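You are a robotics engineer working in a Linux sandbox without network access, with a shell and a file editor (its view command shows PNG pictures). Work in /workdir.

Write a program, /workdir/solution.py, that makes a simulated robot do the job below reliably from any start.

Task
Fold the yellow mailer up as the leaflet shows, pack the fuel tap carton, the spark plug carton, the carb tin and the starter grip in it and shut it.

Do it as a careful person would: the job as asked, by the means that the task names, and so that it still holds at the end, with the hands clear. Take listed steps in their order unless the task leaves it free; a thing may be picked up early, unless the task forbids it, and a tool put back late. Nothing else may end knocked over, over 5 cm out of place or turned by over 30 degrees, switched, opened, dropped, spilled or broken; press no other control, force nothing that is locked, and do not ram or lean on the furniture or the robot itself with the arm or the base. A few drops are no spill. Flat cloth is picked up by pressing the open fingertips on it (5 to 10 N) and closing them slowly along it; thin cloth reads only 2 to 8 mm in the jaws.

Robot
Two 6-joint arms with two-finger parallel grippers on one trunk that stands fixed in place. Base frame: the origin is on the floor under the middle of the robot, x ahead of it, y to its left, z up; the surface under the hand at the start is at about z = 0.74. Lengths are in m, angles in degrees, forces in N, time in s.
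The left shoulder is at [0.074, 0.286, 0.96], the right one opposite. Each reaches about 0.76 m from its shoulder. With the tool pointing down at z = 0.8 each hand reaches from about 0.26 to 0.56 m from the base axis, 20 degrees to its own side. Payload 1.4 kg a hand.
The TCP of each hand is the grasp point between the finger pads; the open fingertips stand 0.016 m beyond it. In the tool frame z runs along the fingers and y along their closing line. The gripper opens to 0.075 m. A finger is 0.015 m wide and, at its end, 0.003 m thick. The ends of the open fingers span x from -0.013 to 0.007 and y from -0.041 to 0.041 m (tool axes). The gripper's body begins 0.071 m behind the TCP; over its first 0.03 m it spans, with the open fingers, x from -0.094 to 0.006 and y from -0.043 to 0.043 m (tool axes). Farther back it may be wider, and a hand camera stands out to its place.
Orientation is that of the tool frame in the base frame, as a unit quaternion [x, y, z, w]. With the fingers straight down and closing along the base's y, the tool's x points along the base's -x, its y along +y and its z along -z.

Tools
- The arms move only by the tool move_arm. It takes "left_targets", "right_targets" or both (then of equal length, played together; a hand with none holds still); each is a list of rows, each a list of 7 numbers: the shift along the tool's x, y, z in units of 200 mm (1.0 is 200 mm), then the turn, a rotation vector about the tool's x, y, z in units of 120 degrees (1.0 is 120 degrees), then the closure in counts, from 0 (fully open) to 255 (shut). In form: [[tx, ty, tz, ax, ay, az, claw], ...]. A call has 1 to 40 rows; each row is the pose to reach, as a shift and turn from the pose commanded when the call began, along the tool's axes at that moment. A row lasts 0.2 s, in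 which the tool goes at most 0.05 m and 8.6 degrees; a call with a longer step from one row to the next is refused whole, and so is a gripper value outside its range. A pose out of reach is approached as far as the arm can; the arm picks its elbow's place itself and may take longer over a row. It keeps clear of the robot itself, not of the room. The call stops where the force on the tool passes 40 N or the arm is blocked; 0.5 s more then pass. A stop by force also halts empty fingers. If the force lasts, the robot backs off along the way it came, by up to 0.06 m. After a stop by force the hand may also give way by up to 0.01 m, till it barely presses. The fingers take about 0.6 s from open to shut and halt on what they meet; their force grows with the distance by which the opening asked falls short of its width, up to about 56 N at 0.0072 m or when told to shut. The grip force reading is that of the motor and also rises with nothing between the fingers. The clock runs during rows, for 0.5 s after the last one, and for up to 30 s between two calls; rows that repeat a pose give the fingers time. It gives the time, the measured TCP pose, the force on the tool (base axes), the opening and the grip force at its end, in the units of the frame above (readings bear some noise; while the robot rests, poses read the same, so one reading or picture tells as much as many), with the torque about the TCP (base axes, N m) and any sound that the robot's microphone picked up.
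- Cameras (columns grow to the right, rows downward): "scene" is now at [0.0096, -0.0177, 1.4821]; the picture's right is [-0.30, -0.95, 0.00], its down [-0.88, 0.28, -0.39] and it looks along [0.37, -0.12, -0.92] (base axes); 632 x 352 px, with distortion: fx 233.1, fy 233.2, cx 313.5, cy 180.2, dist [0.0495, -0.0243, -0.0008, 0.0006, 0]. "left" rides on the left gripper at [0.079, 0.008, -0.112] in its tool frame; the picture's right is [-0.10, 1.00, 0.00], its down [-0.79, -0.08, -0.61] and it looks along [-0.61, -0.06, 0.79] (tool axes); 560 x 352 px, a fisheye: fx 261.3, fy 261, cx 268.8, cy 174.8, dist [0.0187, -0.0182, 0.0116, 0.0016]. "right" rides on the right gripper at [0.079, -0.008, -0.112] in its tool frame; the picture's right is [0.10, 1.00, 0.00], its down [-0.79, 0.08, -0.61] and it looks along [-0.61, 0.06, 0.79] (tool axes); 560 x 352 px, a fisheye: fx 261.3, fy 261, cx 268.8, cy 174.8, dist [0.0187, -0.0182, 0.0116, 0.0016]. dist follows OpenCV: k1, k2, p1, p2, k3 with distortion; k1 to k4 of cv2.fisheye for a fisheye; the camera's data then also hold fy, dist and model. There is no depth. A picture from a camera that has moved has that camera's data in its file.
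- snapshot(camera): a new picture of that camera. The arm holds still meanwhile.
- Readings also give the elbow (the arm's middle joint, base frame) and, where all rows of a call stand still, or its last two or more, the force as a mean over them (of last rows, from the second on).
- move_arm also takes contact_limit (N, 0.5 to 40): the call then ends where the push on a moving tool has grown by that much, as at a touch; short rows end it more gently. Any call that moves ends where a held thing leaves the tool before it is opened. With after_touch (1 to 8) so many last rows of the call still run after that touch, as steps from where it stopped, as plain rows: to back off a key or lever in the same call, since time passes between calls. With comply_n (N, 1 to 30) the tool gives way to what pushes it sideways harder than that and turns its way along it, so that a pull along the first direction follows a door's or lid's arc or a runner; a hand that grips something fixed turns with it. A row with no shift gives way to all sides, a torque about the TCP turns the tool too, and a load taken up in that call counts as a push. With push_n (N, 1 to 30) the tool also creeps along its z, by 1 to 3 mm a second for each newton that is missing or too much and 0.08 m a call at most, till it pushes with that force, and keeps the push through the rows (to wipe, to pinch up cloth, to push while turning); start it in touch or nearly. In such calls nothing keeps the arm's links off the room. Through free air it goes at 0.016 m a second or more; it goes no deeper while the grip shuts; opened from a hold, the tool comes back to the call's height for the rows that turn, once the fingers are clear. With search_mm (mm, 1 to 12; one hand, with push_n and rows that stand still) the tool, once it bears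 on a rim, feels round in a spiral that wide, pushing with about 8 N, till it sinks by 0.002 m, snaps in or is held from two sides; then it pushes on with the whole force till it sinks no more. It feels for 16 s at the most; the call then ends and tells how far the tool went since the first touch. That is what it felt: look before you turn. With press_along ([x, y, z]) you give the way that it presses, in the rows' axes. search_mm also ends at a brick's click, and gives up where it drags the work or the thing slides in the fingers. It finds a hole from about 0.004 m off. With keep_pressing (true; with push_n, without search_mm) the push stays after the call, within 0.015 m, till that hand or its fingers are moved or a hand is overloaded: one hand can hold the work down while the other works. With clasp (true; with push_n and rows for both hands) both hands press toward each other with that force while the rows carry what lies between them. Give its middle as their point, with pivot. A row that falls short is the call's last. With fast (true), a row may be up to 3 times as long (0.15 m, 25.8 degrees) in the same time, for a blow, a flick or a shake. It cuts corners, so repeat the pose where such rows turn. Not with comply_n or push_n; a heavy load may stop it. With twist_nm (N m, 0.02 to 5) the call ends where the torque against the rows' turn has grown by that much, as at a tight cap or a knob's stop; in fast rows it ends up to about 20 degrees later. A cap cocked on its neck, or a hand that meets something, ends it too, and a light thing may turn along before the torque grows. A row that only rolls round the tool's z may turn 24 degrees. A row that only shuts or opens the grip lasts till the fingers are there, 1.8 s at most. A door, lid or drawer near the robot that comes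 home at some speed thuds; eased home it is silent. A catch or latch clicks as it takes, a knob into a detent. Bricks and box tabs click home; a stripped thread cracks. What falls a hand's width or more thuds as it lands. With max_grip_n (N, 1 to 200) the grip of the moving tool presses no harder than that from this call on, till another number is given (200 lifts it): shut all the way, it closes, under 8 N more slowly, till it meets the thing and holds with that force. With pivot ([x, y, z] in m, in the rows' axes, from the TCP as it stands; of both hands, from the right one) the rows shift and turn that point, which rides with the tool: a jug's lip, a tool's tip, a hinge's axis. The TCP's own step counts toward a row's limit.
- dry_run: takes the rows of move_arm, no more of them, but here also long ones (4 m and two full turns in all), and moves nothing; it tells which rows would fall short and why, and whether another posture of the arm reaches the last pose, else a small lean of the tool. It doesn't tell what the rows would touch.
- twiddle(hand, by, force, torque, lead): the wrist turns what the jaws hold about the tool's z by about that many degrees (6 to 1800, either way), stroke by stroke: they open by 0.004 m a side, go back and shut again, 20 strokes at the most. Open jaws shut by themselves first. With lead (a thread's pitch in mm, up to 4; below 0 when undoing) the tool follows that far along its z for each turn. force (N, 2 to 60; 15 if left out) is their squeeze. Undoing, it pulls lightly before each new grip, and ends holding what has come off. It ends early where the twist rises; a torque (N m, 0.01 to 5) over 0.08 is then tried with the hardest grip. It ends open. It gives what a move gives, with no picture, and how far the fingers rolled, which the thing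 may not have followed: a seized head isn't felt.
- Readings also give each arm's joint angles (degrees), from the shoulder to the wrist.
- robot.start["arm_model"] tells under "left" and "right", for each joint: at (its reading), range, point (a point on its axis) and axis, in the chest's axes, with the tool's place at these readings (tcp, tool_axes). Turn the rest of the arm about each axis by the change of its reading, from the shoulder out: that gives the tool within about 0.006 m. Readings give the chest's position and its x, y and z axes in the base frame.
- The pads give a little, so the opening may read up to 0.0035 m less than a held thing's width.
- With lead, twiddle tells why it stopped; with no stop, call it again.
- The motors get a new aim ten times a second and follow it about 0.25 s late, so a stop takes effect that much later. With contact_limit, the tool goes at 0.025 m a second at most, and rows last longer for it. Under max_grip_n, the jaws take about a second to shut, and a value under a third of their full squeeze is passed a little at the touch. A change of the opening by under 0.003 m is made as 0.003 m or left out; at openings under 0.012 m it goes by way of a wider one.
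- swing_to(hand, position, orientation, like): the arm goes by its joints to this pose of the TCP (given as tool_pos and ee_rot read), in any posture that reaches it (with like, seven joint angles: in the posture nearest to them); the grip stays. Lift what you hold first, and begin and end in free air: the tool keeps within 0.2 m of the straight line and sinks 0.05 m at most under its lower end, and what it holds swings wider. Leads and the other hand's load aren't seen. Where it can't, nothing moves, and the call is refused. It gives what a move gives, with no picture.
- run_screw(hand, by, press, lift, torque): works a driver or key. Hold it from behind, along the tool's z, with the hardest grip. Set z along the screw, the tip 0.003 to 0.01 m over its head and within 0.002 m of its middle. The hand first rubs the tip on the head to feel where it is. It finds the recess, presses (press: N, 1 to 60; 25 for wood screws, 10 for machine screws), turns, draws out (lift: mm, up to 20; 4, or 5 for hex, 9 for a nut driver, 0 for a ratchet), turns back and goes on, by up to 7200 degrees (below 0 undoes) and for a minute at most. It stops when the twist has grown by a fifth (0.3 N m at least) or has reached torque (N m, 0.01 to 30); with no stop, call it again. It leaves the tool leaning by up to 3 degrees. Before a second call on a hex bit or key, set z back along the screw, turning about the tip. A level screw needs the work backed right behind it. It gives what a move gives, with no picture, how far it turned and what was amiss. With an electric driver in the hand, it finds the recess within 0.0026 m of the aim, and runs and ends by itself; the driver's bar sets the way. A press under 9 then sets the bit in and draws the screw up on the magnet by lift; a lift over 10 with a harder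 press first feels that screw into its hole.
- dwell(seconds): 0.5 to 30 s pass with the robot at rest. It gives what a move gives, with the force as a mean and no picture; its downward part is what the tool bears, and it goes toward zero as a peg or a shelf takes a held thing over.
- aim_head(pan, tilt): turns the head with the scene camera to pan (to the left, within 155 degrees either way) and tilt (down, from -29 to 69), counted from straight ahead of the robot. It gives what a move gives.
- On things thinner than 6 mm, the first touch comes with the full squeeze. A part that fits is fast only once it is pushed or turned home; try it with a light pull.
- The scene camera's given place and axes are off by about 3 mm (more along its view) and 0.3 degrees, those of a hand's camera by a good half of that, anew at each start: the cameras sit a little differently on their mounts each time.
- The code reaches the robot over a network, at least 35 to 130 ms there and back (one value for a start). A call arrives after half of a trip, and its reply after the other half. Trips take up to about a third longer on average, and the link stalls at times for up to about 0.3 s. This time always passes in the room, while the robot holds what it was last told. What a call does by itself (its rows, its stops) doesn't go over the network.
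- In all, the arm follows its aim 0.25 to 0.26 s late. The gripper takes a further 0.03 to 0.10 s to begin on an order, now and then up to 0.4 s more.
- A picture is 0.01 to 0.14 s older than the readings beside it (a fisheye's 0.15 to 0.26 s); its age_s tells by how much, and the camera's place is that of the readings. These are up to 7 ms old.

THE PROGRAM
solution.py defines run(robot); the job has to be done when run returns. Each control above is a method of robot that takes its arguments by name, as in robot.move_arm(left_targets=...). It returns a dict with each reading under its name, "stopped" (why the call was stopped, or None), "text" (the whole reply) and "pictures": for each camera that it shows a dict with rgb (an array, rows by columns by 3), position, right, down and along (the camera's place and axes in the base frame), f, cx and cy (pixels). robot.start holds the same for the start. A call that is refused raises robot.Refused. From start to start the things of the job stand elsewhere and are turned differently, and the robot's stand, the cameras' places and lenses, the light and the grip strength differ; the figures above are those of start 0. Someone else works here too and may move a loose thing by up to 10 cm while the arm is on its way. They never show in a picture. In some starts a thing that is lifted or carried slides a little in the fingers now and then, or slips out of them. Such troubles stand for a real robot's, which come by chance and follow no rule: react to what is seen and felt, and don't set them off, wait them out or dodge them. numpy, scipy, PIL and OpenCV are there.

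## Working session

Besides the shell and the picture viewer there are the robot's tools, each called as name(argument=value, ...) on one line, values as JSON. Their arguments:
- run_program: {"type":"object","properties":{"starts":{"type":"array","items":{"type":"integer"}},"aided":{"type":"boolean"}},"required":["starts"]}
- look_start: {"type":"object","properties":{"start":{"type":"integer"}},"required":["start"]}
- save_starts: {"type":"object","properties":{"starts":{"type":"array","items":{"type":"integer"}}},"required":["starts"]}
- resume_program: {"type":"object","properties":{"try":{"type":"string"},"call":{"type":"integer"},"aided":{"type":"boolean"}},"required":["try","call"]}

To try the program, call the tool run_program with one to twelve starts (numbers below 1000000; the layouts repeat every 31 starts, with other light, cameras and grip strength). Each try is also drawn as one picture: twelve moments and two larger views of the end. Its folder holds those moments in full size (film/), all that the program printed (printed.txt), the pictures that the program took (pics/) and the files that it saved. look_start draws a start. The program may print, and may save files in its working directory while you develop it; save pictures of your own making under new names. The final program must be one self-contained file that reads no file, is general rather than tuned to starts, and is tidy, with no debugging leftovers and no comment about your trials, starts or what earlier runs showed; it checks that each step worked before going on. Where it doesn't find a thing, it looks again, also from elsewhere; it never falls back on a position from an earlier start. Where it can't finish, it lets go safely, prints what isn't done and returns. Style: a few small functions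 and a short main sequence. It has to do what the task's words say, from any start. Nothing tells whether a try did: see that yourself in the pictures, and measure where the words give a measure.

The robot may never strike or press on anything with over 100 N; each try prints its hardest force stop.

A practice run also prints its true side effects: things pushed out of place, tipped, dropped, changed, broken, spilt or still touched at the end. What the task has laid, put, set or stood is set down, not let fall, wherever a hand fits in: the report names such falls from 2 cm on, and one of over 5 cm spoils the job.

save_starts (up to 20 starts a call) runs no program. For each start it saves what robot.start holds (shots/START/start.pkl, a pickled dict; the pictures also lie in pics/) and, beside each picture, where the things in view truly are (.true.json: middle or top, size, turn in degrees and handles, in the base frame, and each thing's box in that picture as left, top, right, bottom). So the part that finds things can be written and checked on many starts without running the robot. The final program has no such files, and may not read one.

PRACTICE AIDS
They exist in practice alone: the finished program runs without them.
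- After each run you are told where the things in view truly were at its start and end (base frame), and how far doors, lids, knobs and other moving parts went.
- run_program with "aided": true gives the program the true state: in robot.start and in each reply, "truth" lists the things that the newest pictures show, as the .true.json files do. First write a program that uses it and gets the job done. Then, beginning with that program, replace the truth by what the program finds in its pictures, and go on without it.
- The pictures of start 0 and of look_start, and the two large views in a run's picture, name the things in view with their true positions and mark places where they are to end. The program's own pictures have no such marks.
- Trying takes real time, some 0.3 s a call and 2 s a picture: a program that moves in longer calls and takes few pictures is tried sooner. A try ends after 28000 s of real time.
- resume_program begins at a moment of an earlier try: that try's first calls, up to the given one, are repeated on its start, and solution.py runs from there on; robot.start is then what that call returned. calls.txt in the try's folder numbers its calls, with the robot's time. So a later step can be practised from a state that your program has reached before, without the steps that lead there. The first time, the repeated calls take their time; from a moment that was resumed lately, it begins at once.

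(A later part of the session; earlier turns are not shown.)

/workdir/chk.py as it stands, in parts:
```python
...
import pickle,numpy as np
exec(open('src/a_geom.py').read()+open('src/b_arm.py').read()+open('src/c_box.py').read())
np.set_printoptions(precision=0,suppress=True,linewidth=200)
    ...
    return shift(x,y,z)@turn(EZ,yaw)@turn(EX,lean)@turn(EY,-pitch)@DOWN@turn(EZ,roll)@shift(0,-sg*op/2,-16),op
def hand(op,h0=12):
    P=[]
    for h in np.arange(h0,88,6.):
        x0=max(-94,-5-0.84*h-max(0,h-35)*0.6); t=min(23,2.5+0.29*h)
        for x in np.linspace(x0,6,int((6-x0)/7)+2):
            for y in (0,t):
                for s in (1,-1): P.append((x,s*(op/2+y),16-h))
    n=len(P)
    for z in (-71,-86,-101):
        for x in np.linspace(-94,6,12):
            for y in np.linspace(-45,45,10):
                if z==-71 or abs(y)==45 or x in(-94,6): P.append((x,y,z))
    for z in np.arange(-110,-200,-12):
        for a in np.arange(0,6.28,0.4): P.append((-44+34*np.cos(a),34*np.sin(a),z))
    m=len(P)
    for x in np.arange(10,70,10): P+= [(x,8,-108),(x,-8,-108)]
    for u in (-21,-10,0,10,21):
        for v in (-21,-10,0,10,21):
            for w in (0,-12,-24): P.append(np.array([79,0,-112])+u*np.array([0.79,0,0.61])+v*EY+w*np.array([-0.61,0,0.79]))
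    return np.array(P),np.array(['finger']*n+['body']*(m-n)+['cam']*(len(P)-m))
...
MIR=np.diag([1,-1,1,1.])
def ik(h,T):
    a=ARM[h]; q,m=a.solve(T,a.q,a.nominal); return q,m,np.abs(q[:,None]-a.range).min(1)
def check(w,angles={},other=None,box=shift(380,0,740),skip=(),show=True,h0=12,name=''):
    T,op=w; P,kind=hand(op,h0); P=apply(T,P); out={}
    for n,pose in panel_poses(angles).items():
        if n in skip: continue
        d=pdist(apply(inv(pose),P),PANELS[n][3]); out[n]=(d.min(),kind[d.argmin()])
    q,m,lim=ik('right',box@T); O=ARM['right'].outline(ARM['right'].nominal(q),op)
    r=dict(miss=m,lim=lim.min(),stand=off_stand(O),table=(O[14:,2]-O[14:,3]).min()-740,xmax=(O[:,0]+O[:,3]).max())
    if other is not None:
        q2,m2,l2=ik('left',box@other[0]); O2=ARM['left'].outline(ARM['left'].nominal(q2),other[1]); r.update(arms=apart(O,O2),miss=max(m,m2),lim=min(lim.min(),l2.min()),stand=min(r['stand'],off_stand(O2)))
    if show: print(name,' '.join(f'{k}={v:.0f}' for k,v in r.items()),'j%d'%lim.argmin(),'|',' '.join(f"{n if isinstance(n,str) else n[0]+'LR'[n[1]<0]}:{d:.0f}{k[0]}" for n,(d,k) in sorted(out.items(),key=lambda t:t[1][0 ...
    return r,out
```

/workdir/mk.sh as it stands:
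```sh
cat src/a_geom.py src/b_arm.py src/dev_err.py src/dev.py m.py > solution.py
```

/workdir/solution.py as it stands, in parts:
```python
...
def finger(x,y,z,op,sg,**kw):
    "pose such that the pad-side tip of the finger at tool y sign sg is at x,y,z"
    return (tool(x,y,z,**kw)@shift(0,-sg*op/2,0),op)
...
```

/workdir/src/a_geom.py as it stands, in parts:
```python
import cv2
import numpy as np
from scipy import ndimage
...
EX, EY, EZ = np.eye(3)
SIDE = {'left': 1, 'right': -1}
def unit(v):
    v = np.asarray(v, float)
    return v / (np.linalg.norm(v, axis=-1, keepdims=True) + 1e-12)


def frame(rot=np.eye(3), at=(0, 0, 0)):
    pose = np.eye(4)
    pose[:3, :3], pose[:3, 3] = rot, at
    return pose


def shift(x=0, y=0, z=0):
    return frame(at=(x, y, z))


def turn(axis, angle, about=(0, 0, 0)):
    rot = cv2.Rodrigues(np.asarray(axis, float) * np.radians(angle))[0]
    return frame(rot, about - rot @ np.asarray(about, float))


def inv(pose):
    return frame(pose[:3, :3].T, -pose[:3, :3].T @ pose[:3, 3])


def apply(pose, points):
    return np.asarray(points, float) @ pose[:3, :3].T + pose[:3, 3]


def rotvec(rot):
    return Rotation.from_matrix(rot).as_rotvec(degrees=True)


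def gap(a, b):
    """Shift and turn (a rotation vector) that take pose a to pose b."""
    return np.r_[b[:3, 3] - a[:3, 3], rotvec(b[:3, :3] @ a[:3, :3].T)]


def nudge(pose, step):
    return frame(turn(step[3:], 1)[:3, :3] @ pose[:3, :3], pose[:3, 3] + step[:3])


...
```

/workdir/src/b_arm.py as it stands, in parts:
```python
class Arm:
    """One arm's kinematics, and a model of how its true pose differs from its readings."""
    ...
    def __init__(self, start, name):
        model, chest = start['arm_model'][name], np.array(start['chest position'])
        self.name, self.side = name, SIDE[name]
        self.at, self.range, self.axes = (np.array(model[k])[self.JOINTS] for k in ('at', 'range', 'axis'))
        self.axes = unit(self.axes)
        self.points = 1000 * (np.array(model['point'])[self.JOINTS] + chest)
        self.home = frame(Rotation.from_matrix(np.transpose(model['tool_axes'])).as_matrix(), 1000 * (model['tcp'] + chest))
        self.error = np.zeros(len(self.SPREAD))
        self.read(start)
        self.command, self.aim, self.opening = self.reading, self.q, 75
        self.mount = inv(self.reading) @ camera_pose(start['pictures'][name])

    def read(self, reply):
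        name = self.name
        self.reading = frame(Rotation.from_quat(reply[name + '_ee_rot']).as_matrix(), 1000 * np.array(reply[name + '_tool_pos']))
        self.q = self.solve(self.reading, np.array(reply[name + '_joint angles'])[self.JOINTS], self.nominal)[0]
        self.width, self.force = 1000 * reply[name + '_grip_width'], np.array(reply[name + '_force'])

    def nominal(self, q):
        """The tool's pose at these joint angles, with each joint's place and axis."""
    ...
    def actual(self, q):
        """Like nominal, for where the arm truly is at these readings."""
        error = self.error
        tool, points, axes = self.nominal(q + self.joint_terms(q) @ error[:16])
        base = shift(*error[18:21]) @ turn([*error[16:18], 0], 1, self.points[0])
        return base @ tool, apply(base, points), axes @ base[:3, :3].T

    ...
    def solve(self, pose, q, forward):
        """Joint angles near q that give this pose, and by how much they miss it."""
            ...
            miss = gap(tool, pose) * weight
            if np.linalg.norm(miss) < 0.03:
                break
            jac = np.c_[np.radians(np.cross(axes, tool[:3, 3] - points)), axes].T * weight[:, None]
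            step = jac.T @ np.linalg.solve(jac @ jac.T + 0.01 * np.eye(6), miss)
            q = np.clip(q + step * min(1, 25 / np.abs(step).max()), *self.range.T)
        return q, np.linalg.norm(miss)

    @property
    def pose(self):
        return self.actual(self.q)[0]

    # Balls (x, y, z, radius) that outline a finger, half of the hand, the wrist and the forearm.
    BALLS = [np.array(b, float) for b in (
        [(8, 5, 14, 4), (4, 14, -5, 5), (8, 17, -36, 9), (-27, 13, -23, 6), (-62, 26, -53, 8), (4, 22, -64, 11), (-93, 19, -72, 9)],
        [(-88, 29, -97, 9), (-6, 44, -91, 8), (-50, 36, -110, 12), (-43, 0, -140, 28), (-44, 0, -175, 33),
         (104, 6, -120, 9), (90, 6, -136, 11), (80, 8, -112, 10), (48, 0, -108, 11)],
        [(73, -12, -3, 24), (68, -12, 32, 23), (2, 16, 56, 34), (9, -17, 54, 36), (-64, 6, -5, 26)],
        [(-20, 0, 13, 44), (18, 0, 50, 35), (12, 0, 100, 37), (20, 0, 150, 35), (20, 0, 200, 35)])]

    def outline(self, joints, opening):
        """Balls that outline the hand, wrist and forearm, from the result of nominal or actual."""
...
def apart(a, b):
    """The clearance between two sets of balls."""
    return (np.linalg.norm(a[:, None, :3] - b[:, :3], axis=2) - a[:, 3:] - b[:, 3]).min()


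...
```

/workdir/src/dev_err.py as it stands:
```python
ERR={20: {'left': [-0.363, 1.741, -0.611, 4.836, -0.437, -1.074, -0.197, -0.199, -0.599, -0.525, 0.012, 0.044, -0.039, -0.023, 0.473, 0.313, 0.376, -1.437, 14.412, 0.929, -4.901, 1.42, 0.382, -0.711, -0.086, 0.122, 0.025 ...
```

```bash
cd /workdir; cat > src/d_rig.py <<'E'


MIRROR = np.diag([1., -1, 1, 1])
STIFFNESS = np.array([80, 80, 80, 10, 10, 10])
TABLE = shift(z=740)
Tip = namedtuple('Tip', 'pose opening force')


def tip(x, y, z, yaw=0, pitch=0, lean=0, opening=0, finger=0, force=(0, 0, 0)):
    """A way point of the right hand's fingertips; the left hand takes its mirror image.

    Pitch points the fingers away from the camera's side, lean towards +y. With finger (-1 or 1) the place is that of
    one open finger. Force (N) is what the tips are to push with.
    """
    pose = shift(x, y, z) @ turn(EZ, yaw) @ turn(EX, lean) @ turn(EY, 180 - pitch) @ shift(0, -finger * opening / 2)
    return Tip(pose, opening, np.array(force, float))


class Trouble(Exception):
    """A step did not work."""


class Rig:
    """Moves the two arms through way points."""

    def __init__(self, robot):
        self.robot = robot
        self.arms = {side: Arm(robot.start, name) for name, side in SIDE.items()}
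        self.box = TABLE
        self.angles = {}

    def place(self, side, point, base):
        """A way point in the robot's frame."""
        if side > 0:
            point = Tip(MIRROR @ point.pose @ MIRROR, point.opening, point.force * [1, -1, 1])
        return Tip(base @ point.pose, point.opening, base[:3, :3] @ point.force)

    def plan(self, ways, pace, straight):
        """For each row, each arm's joint angles, force and opening."""
        last = {side: self.arms[side].aim for side in ways}
        rows = []
        for points in zip(*ways.values()):
            goals = dict(zip(ways, points))
            ends = {side: self.arms[side].reach(goals[side].pose, last[side][0]) for side in ways}
            starts = {side: self.arms[side].tips(last[side][0]) for side in ways}
            count = 1
            for side, goal in goals.items():
                step = gap(starts[side], goal.pose)
                count = max(count, np.linalg.norm(step[:3]) / pace, np.linalg.norm(step[3:]) / min(6, pace),
                            np.abs(ends[side] - last[side][0]).max() / 6, np.linalg.norm(goal.force - last[side][1]) * 4 / pace)
            for share in np.linspace(0, 1, int(np.ceil(count)) + 1)[1:]:
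                row = {}
                for side, goal in goals.items():
                    q, force, opening = (a + (b - a) * share for a, b in zip(last[side], (ends[side], goal.force, goal.opening)))
                    if straight:
                        q = self.arms[side].reach(nudge(starts[side], gap(starts[side], goal.pose) * share), q)
                    row[side] = q, force, opening
                rows.append(row)
            last = rows[-1]
        return rows

    def play(self, rows, **options):
        """Sends the rows; tells whether they ran to their end."""
        for first in range(0, len(rows), 40):
            part = rows[first:first + 40]
            targets = {self.arms[side].name + '_targets': self.arms[side].targets([row[side] for row in part]) for side in part[0]}
            reply = self.reply = self.robot.move_arm(**targets, **options)
            for side, arm in self.arms.items():
                arm.read(reply)
                if side in part[0]:
                    arm.set_aim((arm.q, np.zeros(3), arm.width) if reply['stopped'] else part[-1][side])
            if reply['stopped']:
                return False
        return True

    def move(self, ways, pace=8, base=None, straight=True, **options):
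        """Takes the hands (a dict by side) through their way points, at pace mm a row."""
        base = self.box if base is None else base
        ways = {side: [self.place(side, point, base) for point in way] for side, way in ways.items()}
        return self.play(self.plan(ways, pace, straight), **options)

    def go(self, side, *way, **options):
        return self.move({side: way}, **options)

    def travel(self, side, *way, **options):
        return self.move({side: way}, pace=30, straight=False, **options)

    def where(self, side):
        """The fingertips' place in the box's frame, mirrored for the left hand."""
        arm = self.arms[side]
        return (inv(self.box) @ arm.tips(arm.q))[:3, 3] * [1, -side, 1]
E
python3 - <<'E'
s=open('/workdir/src/b_arm.py').read()
s=s.replace("        self.command, self.aim, self.opening = self.reading, self.q, 75\n","        self.set_aim((self.q, np.zeros(3), self.width))\n")
s=s.replace('''    @property
    def pose(self):
        return self.actual(self.q)[0]
''','''    def tips(self, q):
        return self.actual(q)[0] @ shift(z=16)

    def reach(self, tips, q):
        """Joint angles near q that truly bring the fingertips to this pose."""
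        q, miss = self.solve(tips @ shift(z=-16), q, self.actual)
        if miss > 1:
            raise Trouble(f'the {self.name} hand cannot reach {tips[:3, 3].round()}')
        return q

    def pressing(self, q, force):
        """The pose to command so that the soft joints push with this force at q."""
        tool, points, axes = self.actual(q)
        torque = np.cross(axes, apply(tool, [0, 0, 16]) - points) @ force / 1000
        return self.nominal(q + np.degrees(torque / STIFFNESS))[0]

    def set_aim(self, aim):
        self.aim, self.command = aim, self.pressing(*aim[:2])

    def targets(self, aims):
        """The rows of move_arm for these aims."""
        steps = [(inv(self.command) @ self.pressing(q, force), opening) for q, force, opening in aims]
        return [np.r_[step[:3, 3] / 200, rotvec(step[:3, :3]) / 120, np.clip(255 - 3.4 * opening, 0, 255)].tolist()
                for step, opening in steps]
''')
open('/workdir/src/b_arm.py','w').write(s)
s=open('/workdir/src/a_geom.py').read()
s=s.replace("import cv2\n","from collections import namedtuple\n\nimport cv2\n")
open('/workdir/src/a_geom.py','w').write(s)
s=open('/workdir/chk.py').read()
s=s.replace("open('src/c_box.py').read())","open('src/c_box.py').read()+open('src/d_rig.py').read())")
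a=s.index("DOWN="); b=s.index("def hand(")
s=s[:a]+s[b:]
s=s.replace("T,op=w; P,kind","T,op=w.pose@shift(z=-16),w.opening; P,kind").replace("ik('left',box@other[0])","ik('left',box@MIR@other[0]@MIR@shift(z=-16))")
open('/workdir/chk.py','w').write(s)
E
cat > src/dev.py <<'E'


import pickle,glob,os
_LOG=open('log.txt','w')
def log(*a): print(*a,file=_LOG,flush=True)
np.set_printoptions(precision=1,suppress=True,linewidth=200)
TN={'front wall':'front','back wall':'back','lid':'lid','tuck flap':'tuck'}
for _n,_s in SIDE.items():
    for _a,_b in (('front ear','front ear'),('back ear','back ear'),('outer wall','outer'),('wall top','top'),('inner wall','inner'),('lid wing','wing')): TN[_n+' '+_a]=(_b,_s)
def sh(n): return n if isinstance(n,str) else 'LR'[n[1]<0]+{'front ear':'Fe','back ear':'Be'}.get(n[0],n[0][0])
class Count:
    def __init__(s,r,n=0): s.r=r; s.n=n; s.start=r.start; s.Refused=r.Refused; s.t=0
    def __getattr__(s,k):
        def f(**kw):
            s.n+=1; r=getattr(s.r,k)(**kw); s.t=r.get('time',s.t)
            for l in r.get('text','').split('\n'):
                if any(w in l for w in ('click','thud','crack','out of reach','as far as')): log('   TEXT',l[-150:])
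            return r
        return f
def true_state(truth):
    T={t['name'][14:]:t for t in truth if t['name'].startswith('yellow mailer')}
    ang={TN[n]:t['now'] for n,t in T.items() if n in TN}
    box=None
    if '' in T: t=T['']; box=shift(1000*t['centre'][0],1000*t['centre'][1],740)@turn(EZ,t['yaw']+90)
    return box,ang,T
class DevRig(Rig):
    quiet=False; npic=0
    def move(s,ways,**kw):
        ok=Rig.move(s,ways,**kw)
        if not ok: log('STOP',s.reply['stopped'][:90])
        if kw.get('straight',True) and not s.quiet:
            for side,w in ways.items():
                a=s.arms[side]; T=s.place(side,w[-1],s.box if kw.get('base') is None else kw['base']).pose; m=[1,-side,1]
                log(s.robot.n,'LR'[side<0],w[-1].pose[:3,3].round(),'e',(a.tips(a.q)-T)[:3,3]@s.box[:3,:3]*m,'F',a.force@s.box[:3,:3]*m,'w',round(a.width,1))
        return ok
    def play(s,rows,**kw):
        near=np.array([999.,999])
        for row in rows:
            O=[a.outline(a.nominal(row.get(k,a.aim)[0]),row.get(k,a.aim)[2]) for k,a in s.arms.items()]
            near=np.minimum(near,(apart(*O),min(map(off_stand,O))))
        if near.min()<20: log('   near',near)
        return Rig.play(s,rows,**kw)
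    def snap(s,cam='scene',setbox=False):
        cam={1:'left',-1:'right'}.get(cam,cam)
        r=s.robot.snapshot(camera=cam); box,ang,T=true_state(r['truth']); o=''; s.truth=r['truth']
        if box is not None:
            B=inv(s.box)@box; e=np.r_[B[:2,3],1000*T['']['centre'][2]-741,rotvec(B[:3,:3])[2],T['']['tilt']]
            if np.abs(e).max()>1.4: o=f'box{e.round()}'
            if setbox: s.box=box
        s.angles.update(ang)
        log(f'  pic{s.npic}',o,*[f"{sh(n)}={round(a)}" for n,a in ang.items() if abs(a)>0.7 and (n not in s.said or abs(s.said[n]-a)>1.5)],*[f"{sh(n)}=0" for n,a in ang.items() if abs(a)<=0.7 and abs(s.said.get(n,0))>2]); s.npic+=1
        s.said.update({n:a for n,a in ang.items() if abs(s.said.get(n,99)-a)>1.5})
        PICS.append(dict(cam=cam,pic=r['pictures'][cam],truth=r['truth'],q={k:a.q for k,a in s.arms.items()},w={k:a.width for k,a in s.arms.items()},box=s.box,angles=dict(s.angles)))
        return r
PICS=[]
def dev_run(robot,stages,start=20):
    "stages: list of functions; state is saved after each so that resume_program can go on"
    if 'arm_model' in robot.start and robot.start['time']<0.01:
        rig=DevRig(Count(robot)); first=0; rig.said={}
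        for a in rig.arms.values(): a.error=np.array(ERR[start][a.name])
        rig.box=true_state(robot.start['truth'])[0]
    else:
        S=[s for f in sorted(glob.glob('/workdir/runs/*/states.pkl')) for s in pickle.load(open(f,'rb')) if abs(s['t']-robot.start['time'])<0.02][-1]
        rig=DevRig.__new__(DevRig); rig.__dict__.update(S['rig']); rig.robot=Count(robot,S['n']); first=S['stage']; rig.arms={}; rig.npic=0
        for k,d in S['arms'].items(): rig.arms[k]=a=Arm.__new__(Arm); a.__dict__.update(d)
    states=[]
    try:
        for i,f in list(enumerate(stages))[first:]:
            f(rig); r=rig.robot.dwell(seconds=0.5)
            log(f'== stage {i} {f.__name__} done at call {rig.robot.n}')
            states.append(pickle.loads(pickle.dumps(dict(t=r['time'],n=rig.robot.n,stage=i+1,rig={k:v for k,v in rig.__dict__.items() if k not in('robot','arms','reply')},arms={k:a.__dict__ for k,a in rig.arms.items()}))))
    except Trouble as e: log('TROUBLE',e)
    finally:
        pickle.dump(states,open('states.pkl','wb')); pickle.dump(PICS,open('pics.pkl','wb'))
E
echo 'cat src/a_geom.py src/b_arm.py src/c_box.py src/d_rig.py src/dev_err.py src/dev.py m.py > solution.py; python3 -m py_compile solution.py' > mk.sh
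cat > lg.sh <<'E'
d=$(ls -d runs/$1* | tail -1); cut -c1-${2:-200} $d/log.txt | awk '/^  pic/{printf " |%s",$0; next}{printf "\n%s",$0}' | tr -s ' ' | sed 's/\. / /g; s/\.\]/]/g; s/\[ /[/g'; echo; tail -5 $d/printed.txt 2>/dev/null
E
cat > m.py <<'E'
HOME=tip(290,-300,150,opening=0)
def home(rig,side): rig.travel(side,HOME,base=TABLE)
def up(rig,side,h=80):
    a=rig.arms[side]; T=a.tips(a.aim[0]); rig.play(rig.plan({side:[Tip(T,a.aim[2],np.zeros(3)),Tip(shift(z=h)@T,a.aim[2],np.zeros(3))]},15,True))
def slide(rig,goal):
    P=lambda z,f=(0,0,0):tip(20,-135,z,force=f)
    rig.move({s:[P(50)] for s in (1,-1)},pace=30,straight=False)
    rig.move({s:[P(12),P(3),P(3,(0,0,-6))] for s in (1,-1)},pace=4)
    ways={1:[],-1:[]}; g=gap(rig.box,goal)
    for s in ways:
        pts=[rig.place(s,P(3),nudge(rig.box,g*k/4)) for k in range(5)]
        d=unit(pts[-1].pose[:3,3]-pts[0].pose[:3,3])
        ways[s]=[Tip(p.pose,0,3*d-6*EZ) for p in pts]
    rig.play(rig.plan(ways,6,True)); rig.box=goal
    rig.move({s:[P(3,(0,0,-4)),P(3),P(50)] for s in (1,-1)},pace=5)
    rig.snap('left',True)
def s_slide(rig):
    slide(rig,shift(320,0,740))
def hold(rig,side,x=40):
    P=lambda z,f=0:tip(x,-60,z,lean=20,force=(0,0,-f))
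    rig.travel(side,P(50)); rig.go(side,P(12),P(2),P(2,16),pace=5)
def bend_ear(rig,side,end):
    def P(y,z,f=(0,0,0)): return tip(92*end,y,z,lean=15,opening=30,finger=-1,force=f)
    rig.travel(side,P(-178,40)); rig.go(side,P(-178,10))
    rig.go(side,P(-176,1,(0,0,-4)),P(-176,1,(0,4,-4)),P(-161,1,(0,4,-4)),P(-165,1,(0,4.5,-2)),pace=3)
    way=[]
    for th in (10,20,30,42):
        c,s=np.cos(np.radians(th)),np.sin(np.radians(th)); n=min(1,th/15)
        way.append(P(-104.9-60*c,1.5+60*s,(0,4.5*c+n*s,n*c-4.5*s)))
    rig.go(side,*way,pace=3); rig.snap(side)
    rig.go(side,P(-104.9-60*c,1.5+60*s),P(-190,45),pace=8); rig.snap(side)
def under(rig,side,end,top):
    def P(th,y,lift=0,f=0,r=46,push=0):
        c,s=np.cos(np.radians(th)),np.sin(np.radians(th))
        return tip(end*(66.5+r*c),y,r*s+lift,lean=55,pitch=12 if end>0 else 25,opening=75,finger=-1,force=(-end*f*s,push,f*c))
    rig.travel(side,P(0,-180,40)); rig.go(side,P(0,-180,12)); rig.go(side,P(0,-175,3),pace=3); rig.snap(side)
    rig.go(side,P(0,-130,3),pace=4); rig.snap(side)
    rig.go(side,P(0,-105,4,push=2),pace=3); rig.snap(side)
    rig.go(side,P(0,-95,5,push=4),pace=3); rig.snap(side)
    for th in range(15,top+1,15):
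        rig.go(side,P(th,-95,0,min(5,th/5),push=2),pace=4); rig.snap(side)
    rig.go(side,P(top-30,-100,-3),P(top-35,-185,-3),pace=6); rig.snap(side)
def s_ear(rig):
    hold(rig,-1); bend_ear(rig,1,1)
def s_under(rig): under(rig,1,1,60)
def run(robot): dev_run(robot,[s_slide,s_ear,s_under])
E
sh mk.sh
```

```text
(no output)
```

run_program(starts=[20], aided=true)

```text
start 20: the program ran to its end; ended at 64 s after 37 calls; force stops 0; side effects: kit mailer is still touched; picture: runs/024_start20/film.png
truly, at the start (base frame, m): yellow mailer middle [0.411, -0.061, 0.741], turned -89.0 degrees; fuel tap carton middle [0.423, -0.414, 0.751], turned -45.0 degrees; yellow mailer inside top [0.415, -0.061, 0.743], turned -89.0 degrees; spark plug carton middle [0.306, 0.289, 0.751], turned 96.0 degrees; carb tin middle [0.548, -0.286, 0.749], turned -132.0 degrees; starter grip middle [0.581, 0.199, 0.749], turned 118.0 degrees; yellow mailer left front ear middle [0.312, 0.072, 0.741], turned to -0.0 degrees (shut 90.0, open 0.0); yellow mailer front wall middle [0.313, -0.063, 0.741], turned to 0.0 degrees (shut 90.0, open 0.0); yellow mailer left outer wall middle [0.409, 0.079, 0.741], turned to 0.0 degrees (shut 90.0, open 0.0); yellow mailer left wall top middle [0.408, 0.114, 0.741], turned to 0.0 degrees (shut 90.0, open 0.0); yellow mailer left inner wall middle [0.408, 0.148, 0.741], turned to 0.0 degrees (shut 90.0, open 0.0); yellow mailer right front ear middle [0.316, -0.198, 0.741], turned to -0.0 degrees (shut 90.0, open 0.0); yellow mailer right outer wall middle [0.413, -0.201, 0.741], turned to 0.0 degrees (shut 90.0, open 0.0); yellow mailer right wall top middle [0.414, -0.236, 0.741], turned to 0.0 degrees (shut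 90.0, open 0.0); yellow mailer left back ear middle [0.506, 0.075, 0.741], turned to 0.0 degrees (shut 90.0, open 0.0); yellow mailer right inner wall middle [0.414, -0.27, 0.741], turned to 0.0 degrees (shut 90.0, open 0.0)
truly, at the end (base frame, m): yellow mailer middle [0.325, -0.02, 0.741], turned -84.0 degrees; fuel tap carton middle [0.423, -0.414, 0.751], turned -45.0 degrees; yellow mailer inside top [0.329, -0.02, 0.743], turned -84.0 degrees; spark plug carton middle [0.306, 0.289, 0.751], turned 96.0 degrees; carb tin middle [0.548, -0.286, 0.749], turned -132.0 degrees; starter grip middle [0.581, 0.199, 0.749], turned 118.0 degrees; yellow mailer left back ear middle [0.408, 0.122, 0.751], turned to 18.0 degrees (shut 90.0, open 0.0); yellow mailer back wall middle [0.423, -0.011, 0.742], turned to 0.5 degrees (shut 90.0, open 0.0); yellow mailer right outer wall middle [0.338, -0.159, 0.742], turned to 0.8 degrees (shut 90.0, open 0.0); yellow mailer right back ear middle [0.434, -0.145, 0.742], turned to 1.3 degrees (shut 90.0, open 0.0); yellow mailer left lid wing middle [0.509, 0.119, 0.742], turned to 0.0 degrees (shut 90.0, open 0.0); yellow mailer right wall top middle [0.342, -0.194, 0.742], turned to 0.2 degrees (shut 90.0, open 0.0); yellow mailer left wall top middle [0.308, 0.154, 0.742], turned to 0.3 degrees (shut 90.0, open 0.0); yellow mailer left outer wall middle [0.311, 0.119, 0.742], turned to 0.1 degrees (shut 90.0, open 0.0); yellow mailer left inner wall middle [0.305, 0.188, 0.742], turned to -0.0 degrees (shut 90.0, open 0.0); yellow mailer right inner wall middle [0.345, -0.228, 0.743], turned to -0.0 degrees (shut 90.0, open 0.0)
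truly, parts that move: yellow mailer left front ear turns from 90 (shut) to 0 (open) degrees: -0 at the start, -0 to -0 on the way, 0 at the end; yellow mailer front wall turns from 90 (shut) to 0 (open) degrees: 0 at the start, 0 to 0 on the way, 0 at the end; yellow mailer left outer wall turns from 90 (shut) to 0 (open) degrees: 0 at the start, 0 to 0.1 on the way, 0.1 at the end; yellow mailer left wall top turns from 90 (shut) to 0 (open) degrees: 0 at the start, 0 to 0.3 on the way, 0.3 at the end; yellow mailer left inner wall turns from 90 (shut) to 0 (open) degrees: 0 at the start, 0 to 0 on the way, -0 at the end; yellow mailer right front ear turns from 90 (shut) to 0 (open) degrees: -0 at the start, -0 to -0 on the way, 0 at the end; yellow mailer right outer wall turns from 90 (shut) to 0 (open) degrees: 0 at the start, 0 to 4.7 on the way, 0.8 at the end; yellow mailer right wall top turns from 90 (shut) to 0 (open) degrees: 0 at the start, 0 to 0.2 on the way, 0.2 at the end
```

```bash
cd /workdir; sh lg.sh 024
```

```text
2 L [20 -135 3] e [0.2 1.4 -0.6] F [0.1 -0.3 7.3] w 0.0
2 R [20 -135 3] e [0.5 -0.5 -1.4] F [0.7 0.7 5.9] w 0.0
4 L [20 -135 50] e [-1.3 0 -2.2] F [1.3 0.6 -0.8] w 0.0
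4 R [20 -135 50] e [-2 -0.7 -2.2] F [0.2 0 -0.5] w 0.0 | pic0 box[14 -11 1 1 0]
== stage 0 s_slide done at call 6
8 R [40 -60 2] e [0.1 -1 -1.2] F [0.1 -0.7 15.1] w 0.0
10 L [92 -164 14] e [1.3 -0 2.2] F [-0.2 0.1 0.9] w 30.4
11 L [92 -151 5] e [1.5 1.5 0.2] F [0.2 -3.9 1.5] w 30.8
12 L [92 -135 46] e [0.8 -1.5 -2.5] F [-2.5 -4.6 2.6] w 30.8 | pic1 LBe=38
14 L [92 -176 49] e [0.7 -0 -1.6] F [0.3 0.3 -0.2] w 30.4 | pic2 LBe=14
== stage 1 s_ear done at call 16
18 L [112 -158 43] e [-0.2 0.2 0.6] F [0.3 0.5 -0.8] w 75.0
19 L [112 -153 34] e [1.5 -0.2 2.6] F [0.6 0.1 0.5] w 75.0 | pic3 
21 L [112 -108 34] e [1.7 -2.4 1.2] F [0.2 0 0.6] w 75.0 | pic4 LBe=23
23 L [112 -83 35] e [-0.2 -2.9 -1.7] F [1.1 -2.4 -0.5] w 75.0 | pic5 LBe=34
25 L [112 -73 36] e [1.1 -8.4 -2.5] F [-0.4 -6.3 1.2] w 75.0 | pic6 LBe=36 back=2
27 L [111 -73 43] e [2.8 -8.2 -6.8] F [1.6 -5 -3.6] w 75.0 | pic7 back=4
29 L [106 -73 54] e [4.7 -6.9 -5.8] F [4.3 -4.7 -7.1] w 75.0 | pic8 box[-0 -1 5 0 3] back=7 Ro=3 RBe=2
31 L [99 -73 63] e [-1.2 -7.3 -9.6] F [4.3 -4.6 -6.1] w 75.0 | pic9 box[-7 -6 8 3 4] LBe=35 Ro=4
33 L [90 -73 71] e [-10.4 -8 -16.4] F [0.2 -4.2 -3.4] w 75.0 | pic10 box[-16 -13 9 8 5] RBe=4
35 L [108 -163 47] e [0.4 1.4 0.4] F [-1.2 0.1 1.4] w 75.0 | pic11 box[-9 -9 0 5 0] LBe=18 Ro=1 RBe=1 back=0
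== stage 2 s_under done at call 37
```

```bash
cd /workdir && ls && cat mk.sh && wc -l src/*.py m.py
```

```text
__pycache__
cal.pkl
cal1.py
cal2.py
cal3.py
cal4.py
cam.py
chk.py
crop.py
fitarm.py
guard.py
guard2.py
guardD.pkl
kin.py
lg.sh
lib0.py
log.txt
m.py
mk.sh
mont.py
pics
runs
shots
solution.py
src
start0
t.py
t1.py
top.py
up.py
v
cat src/a_geom.py src/b_arm.py src/c_box.py src/d_rig.py src/dev_err.py src/dev.py m.py > solution.py; python3 -m py_compile solution.py
   56 src/a_geom.py
  130 src/b_arm.py
   41 src/c_box.py
   91 src/d_rig.py
   74 src/dev.py
    1 src/dev_err.py
   46 m.py
  439 total
```

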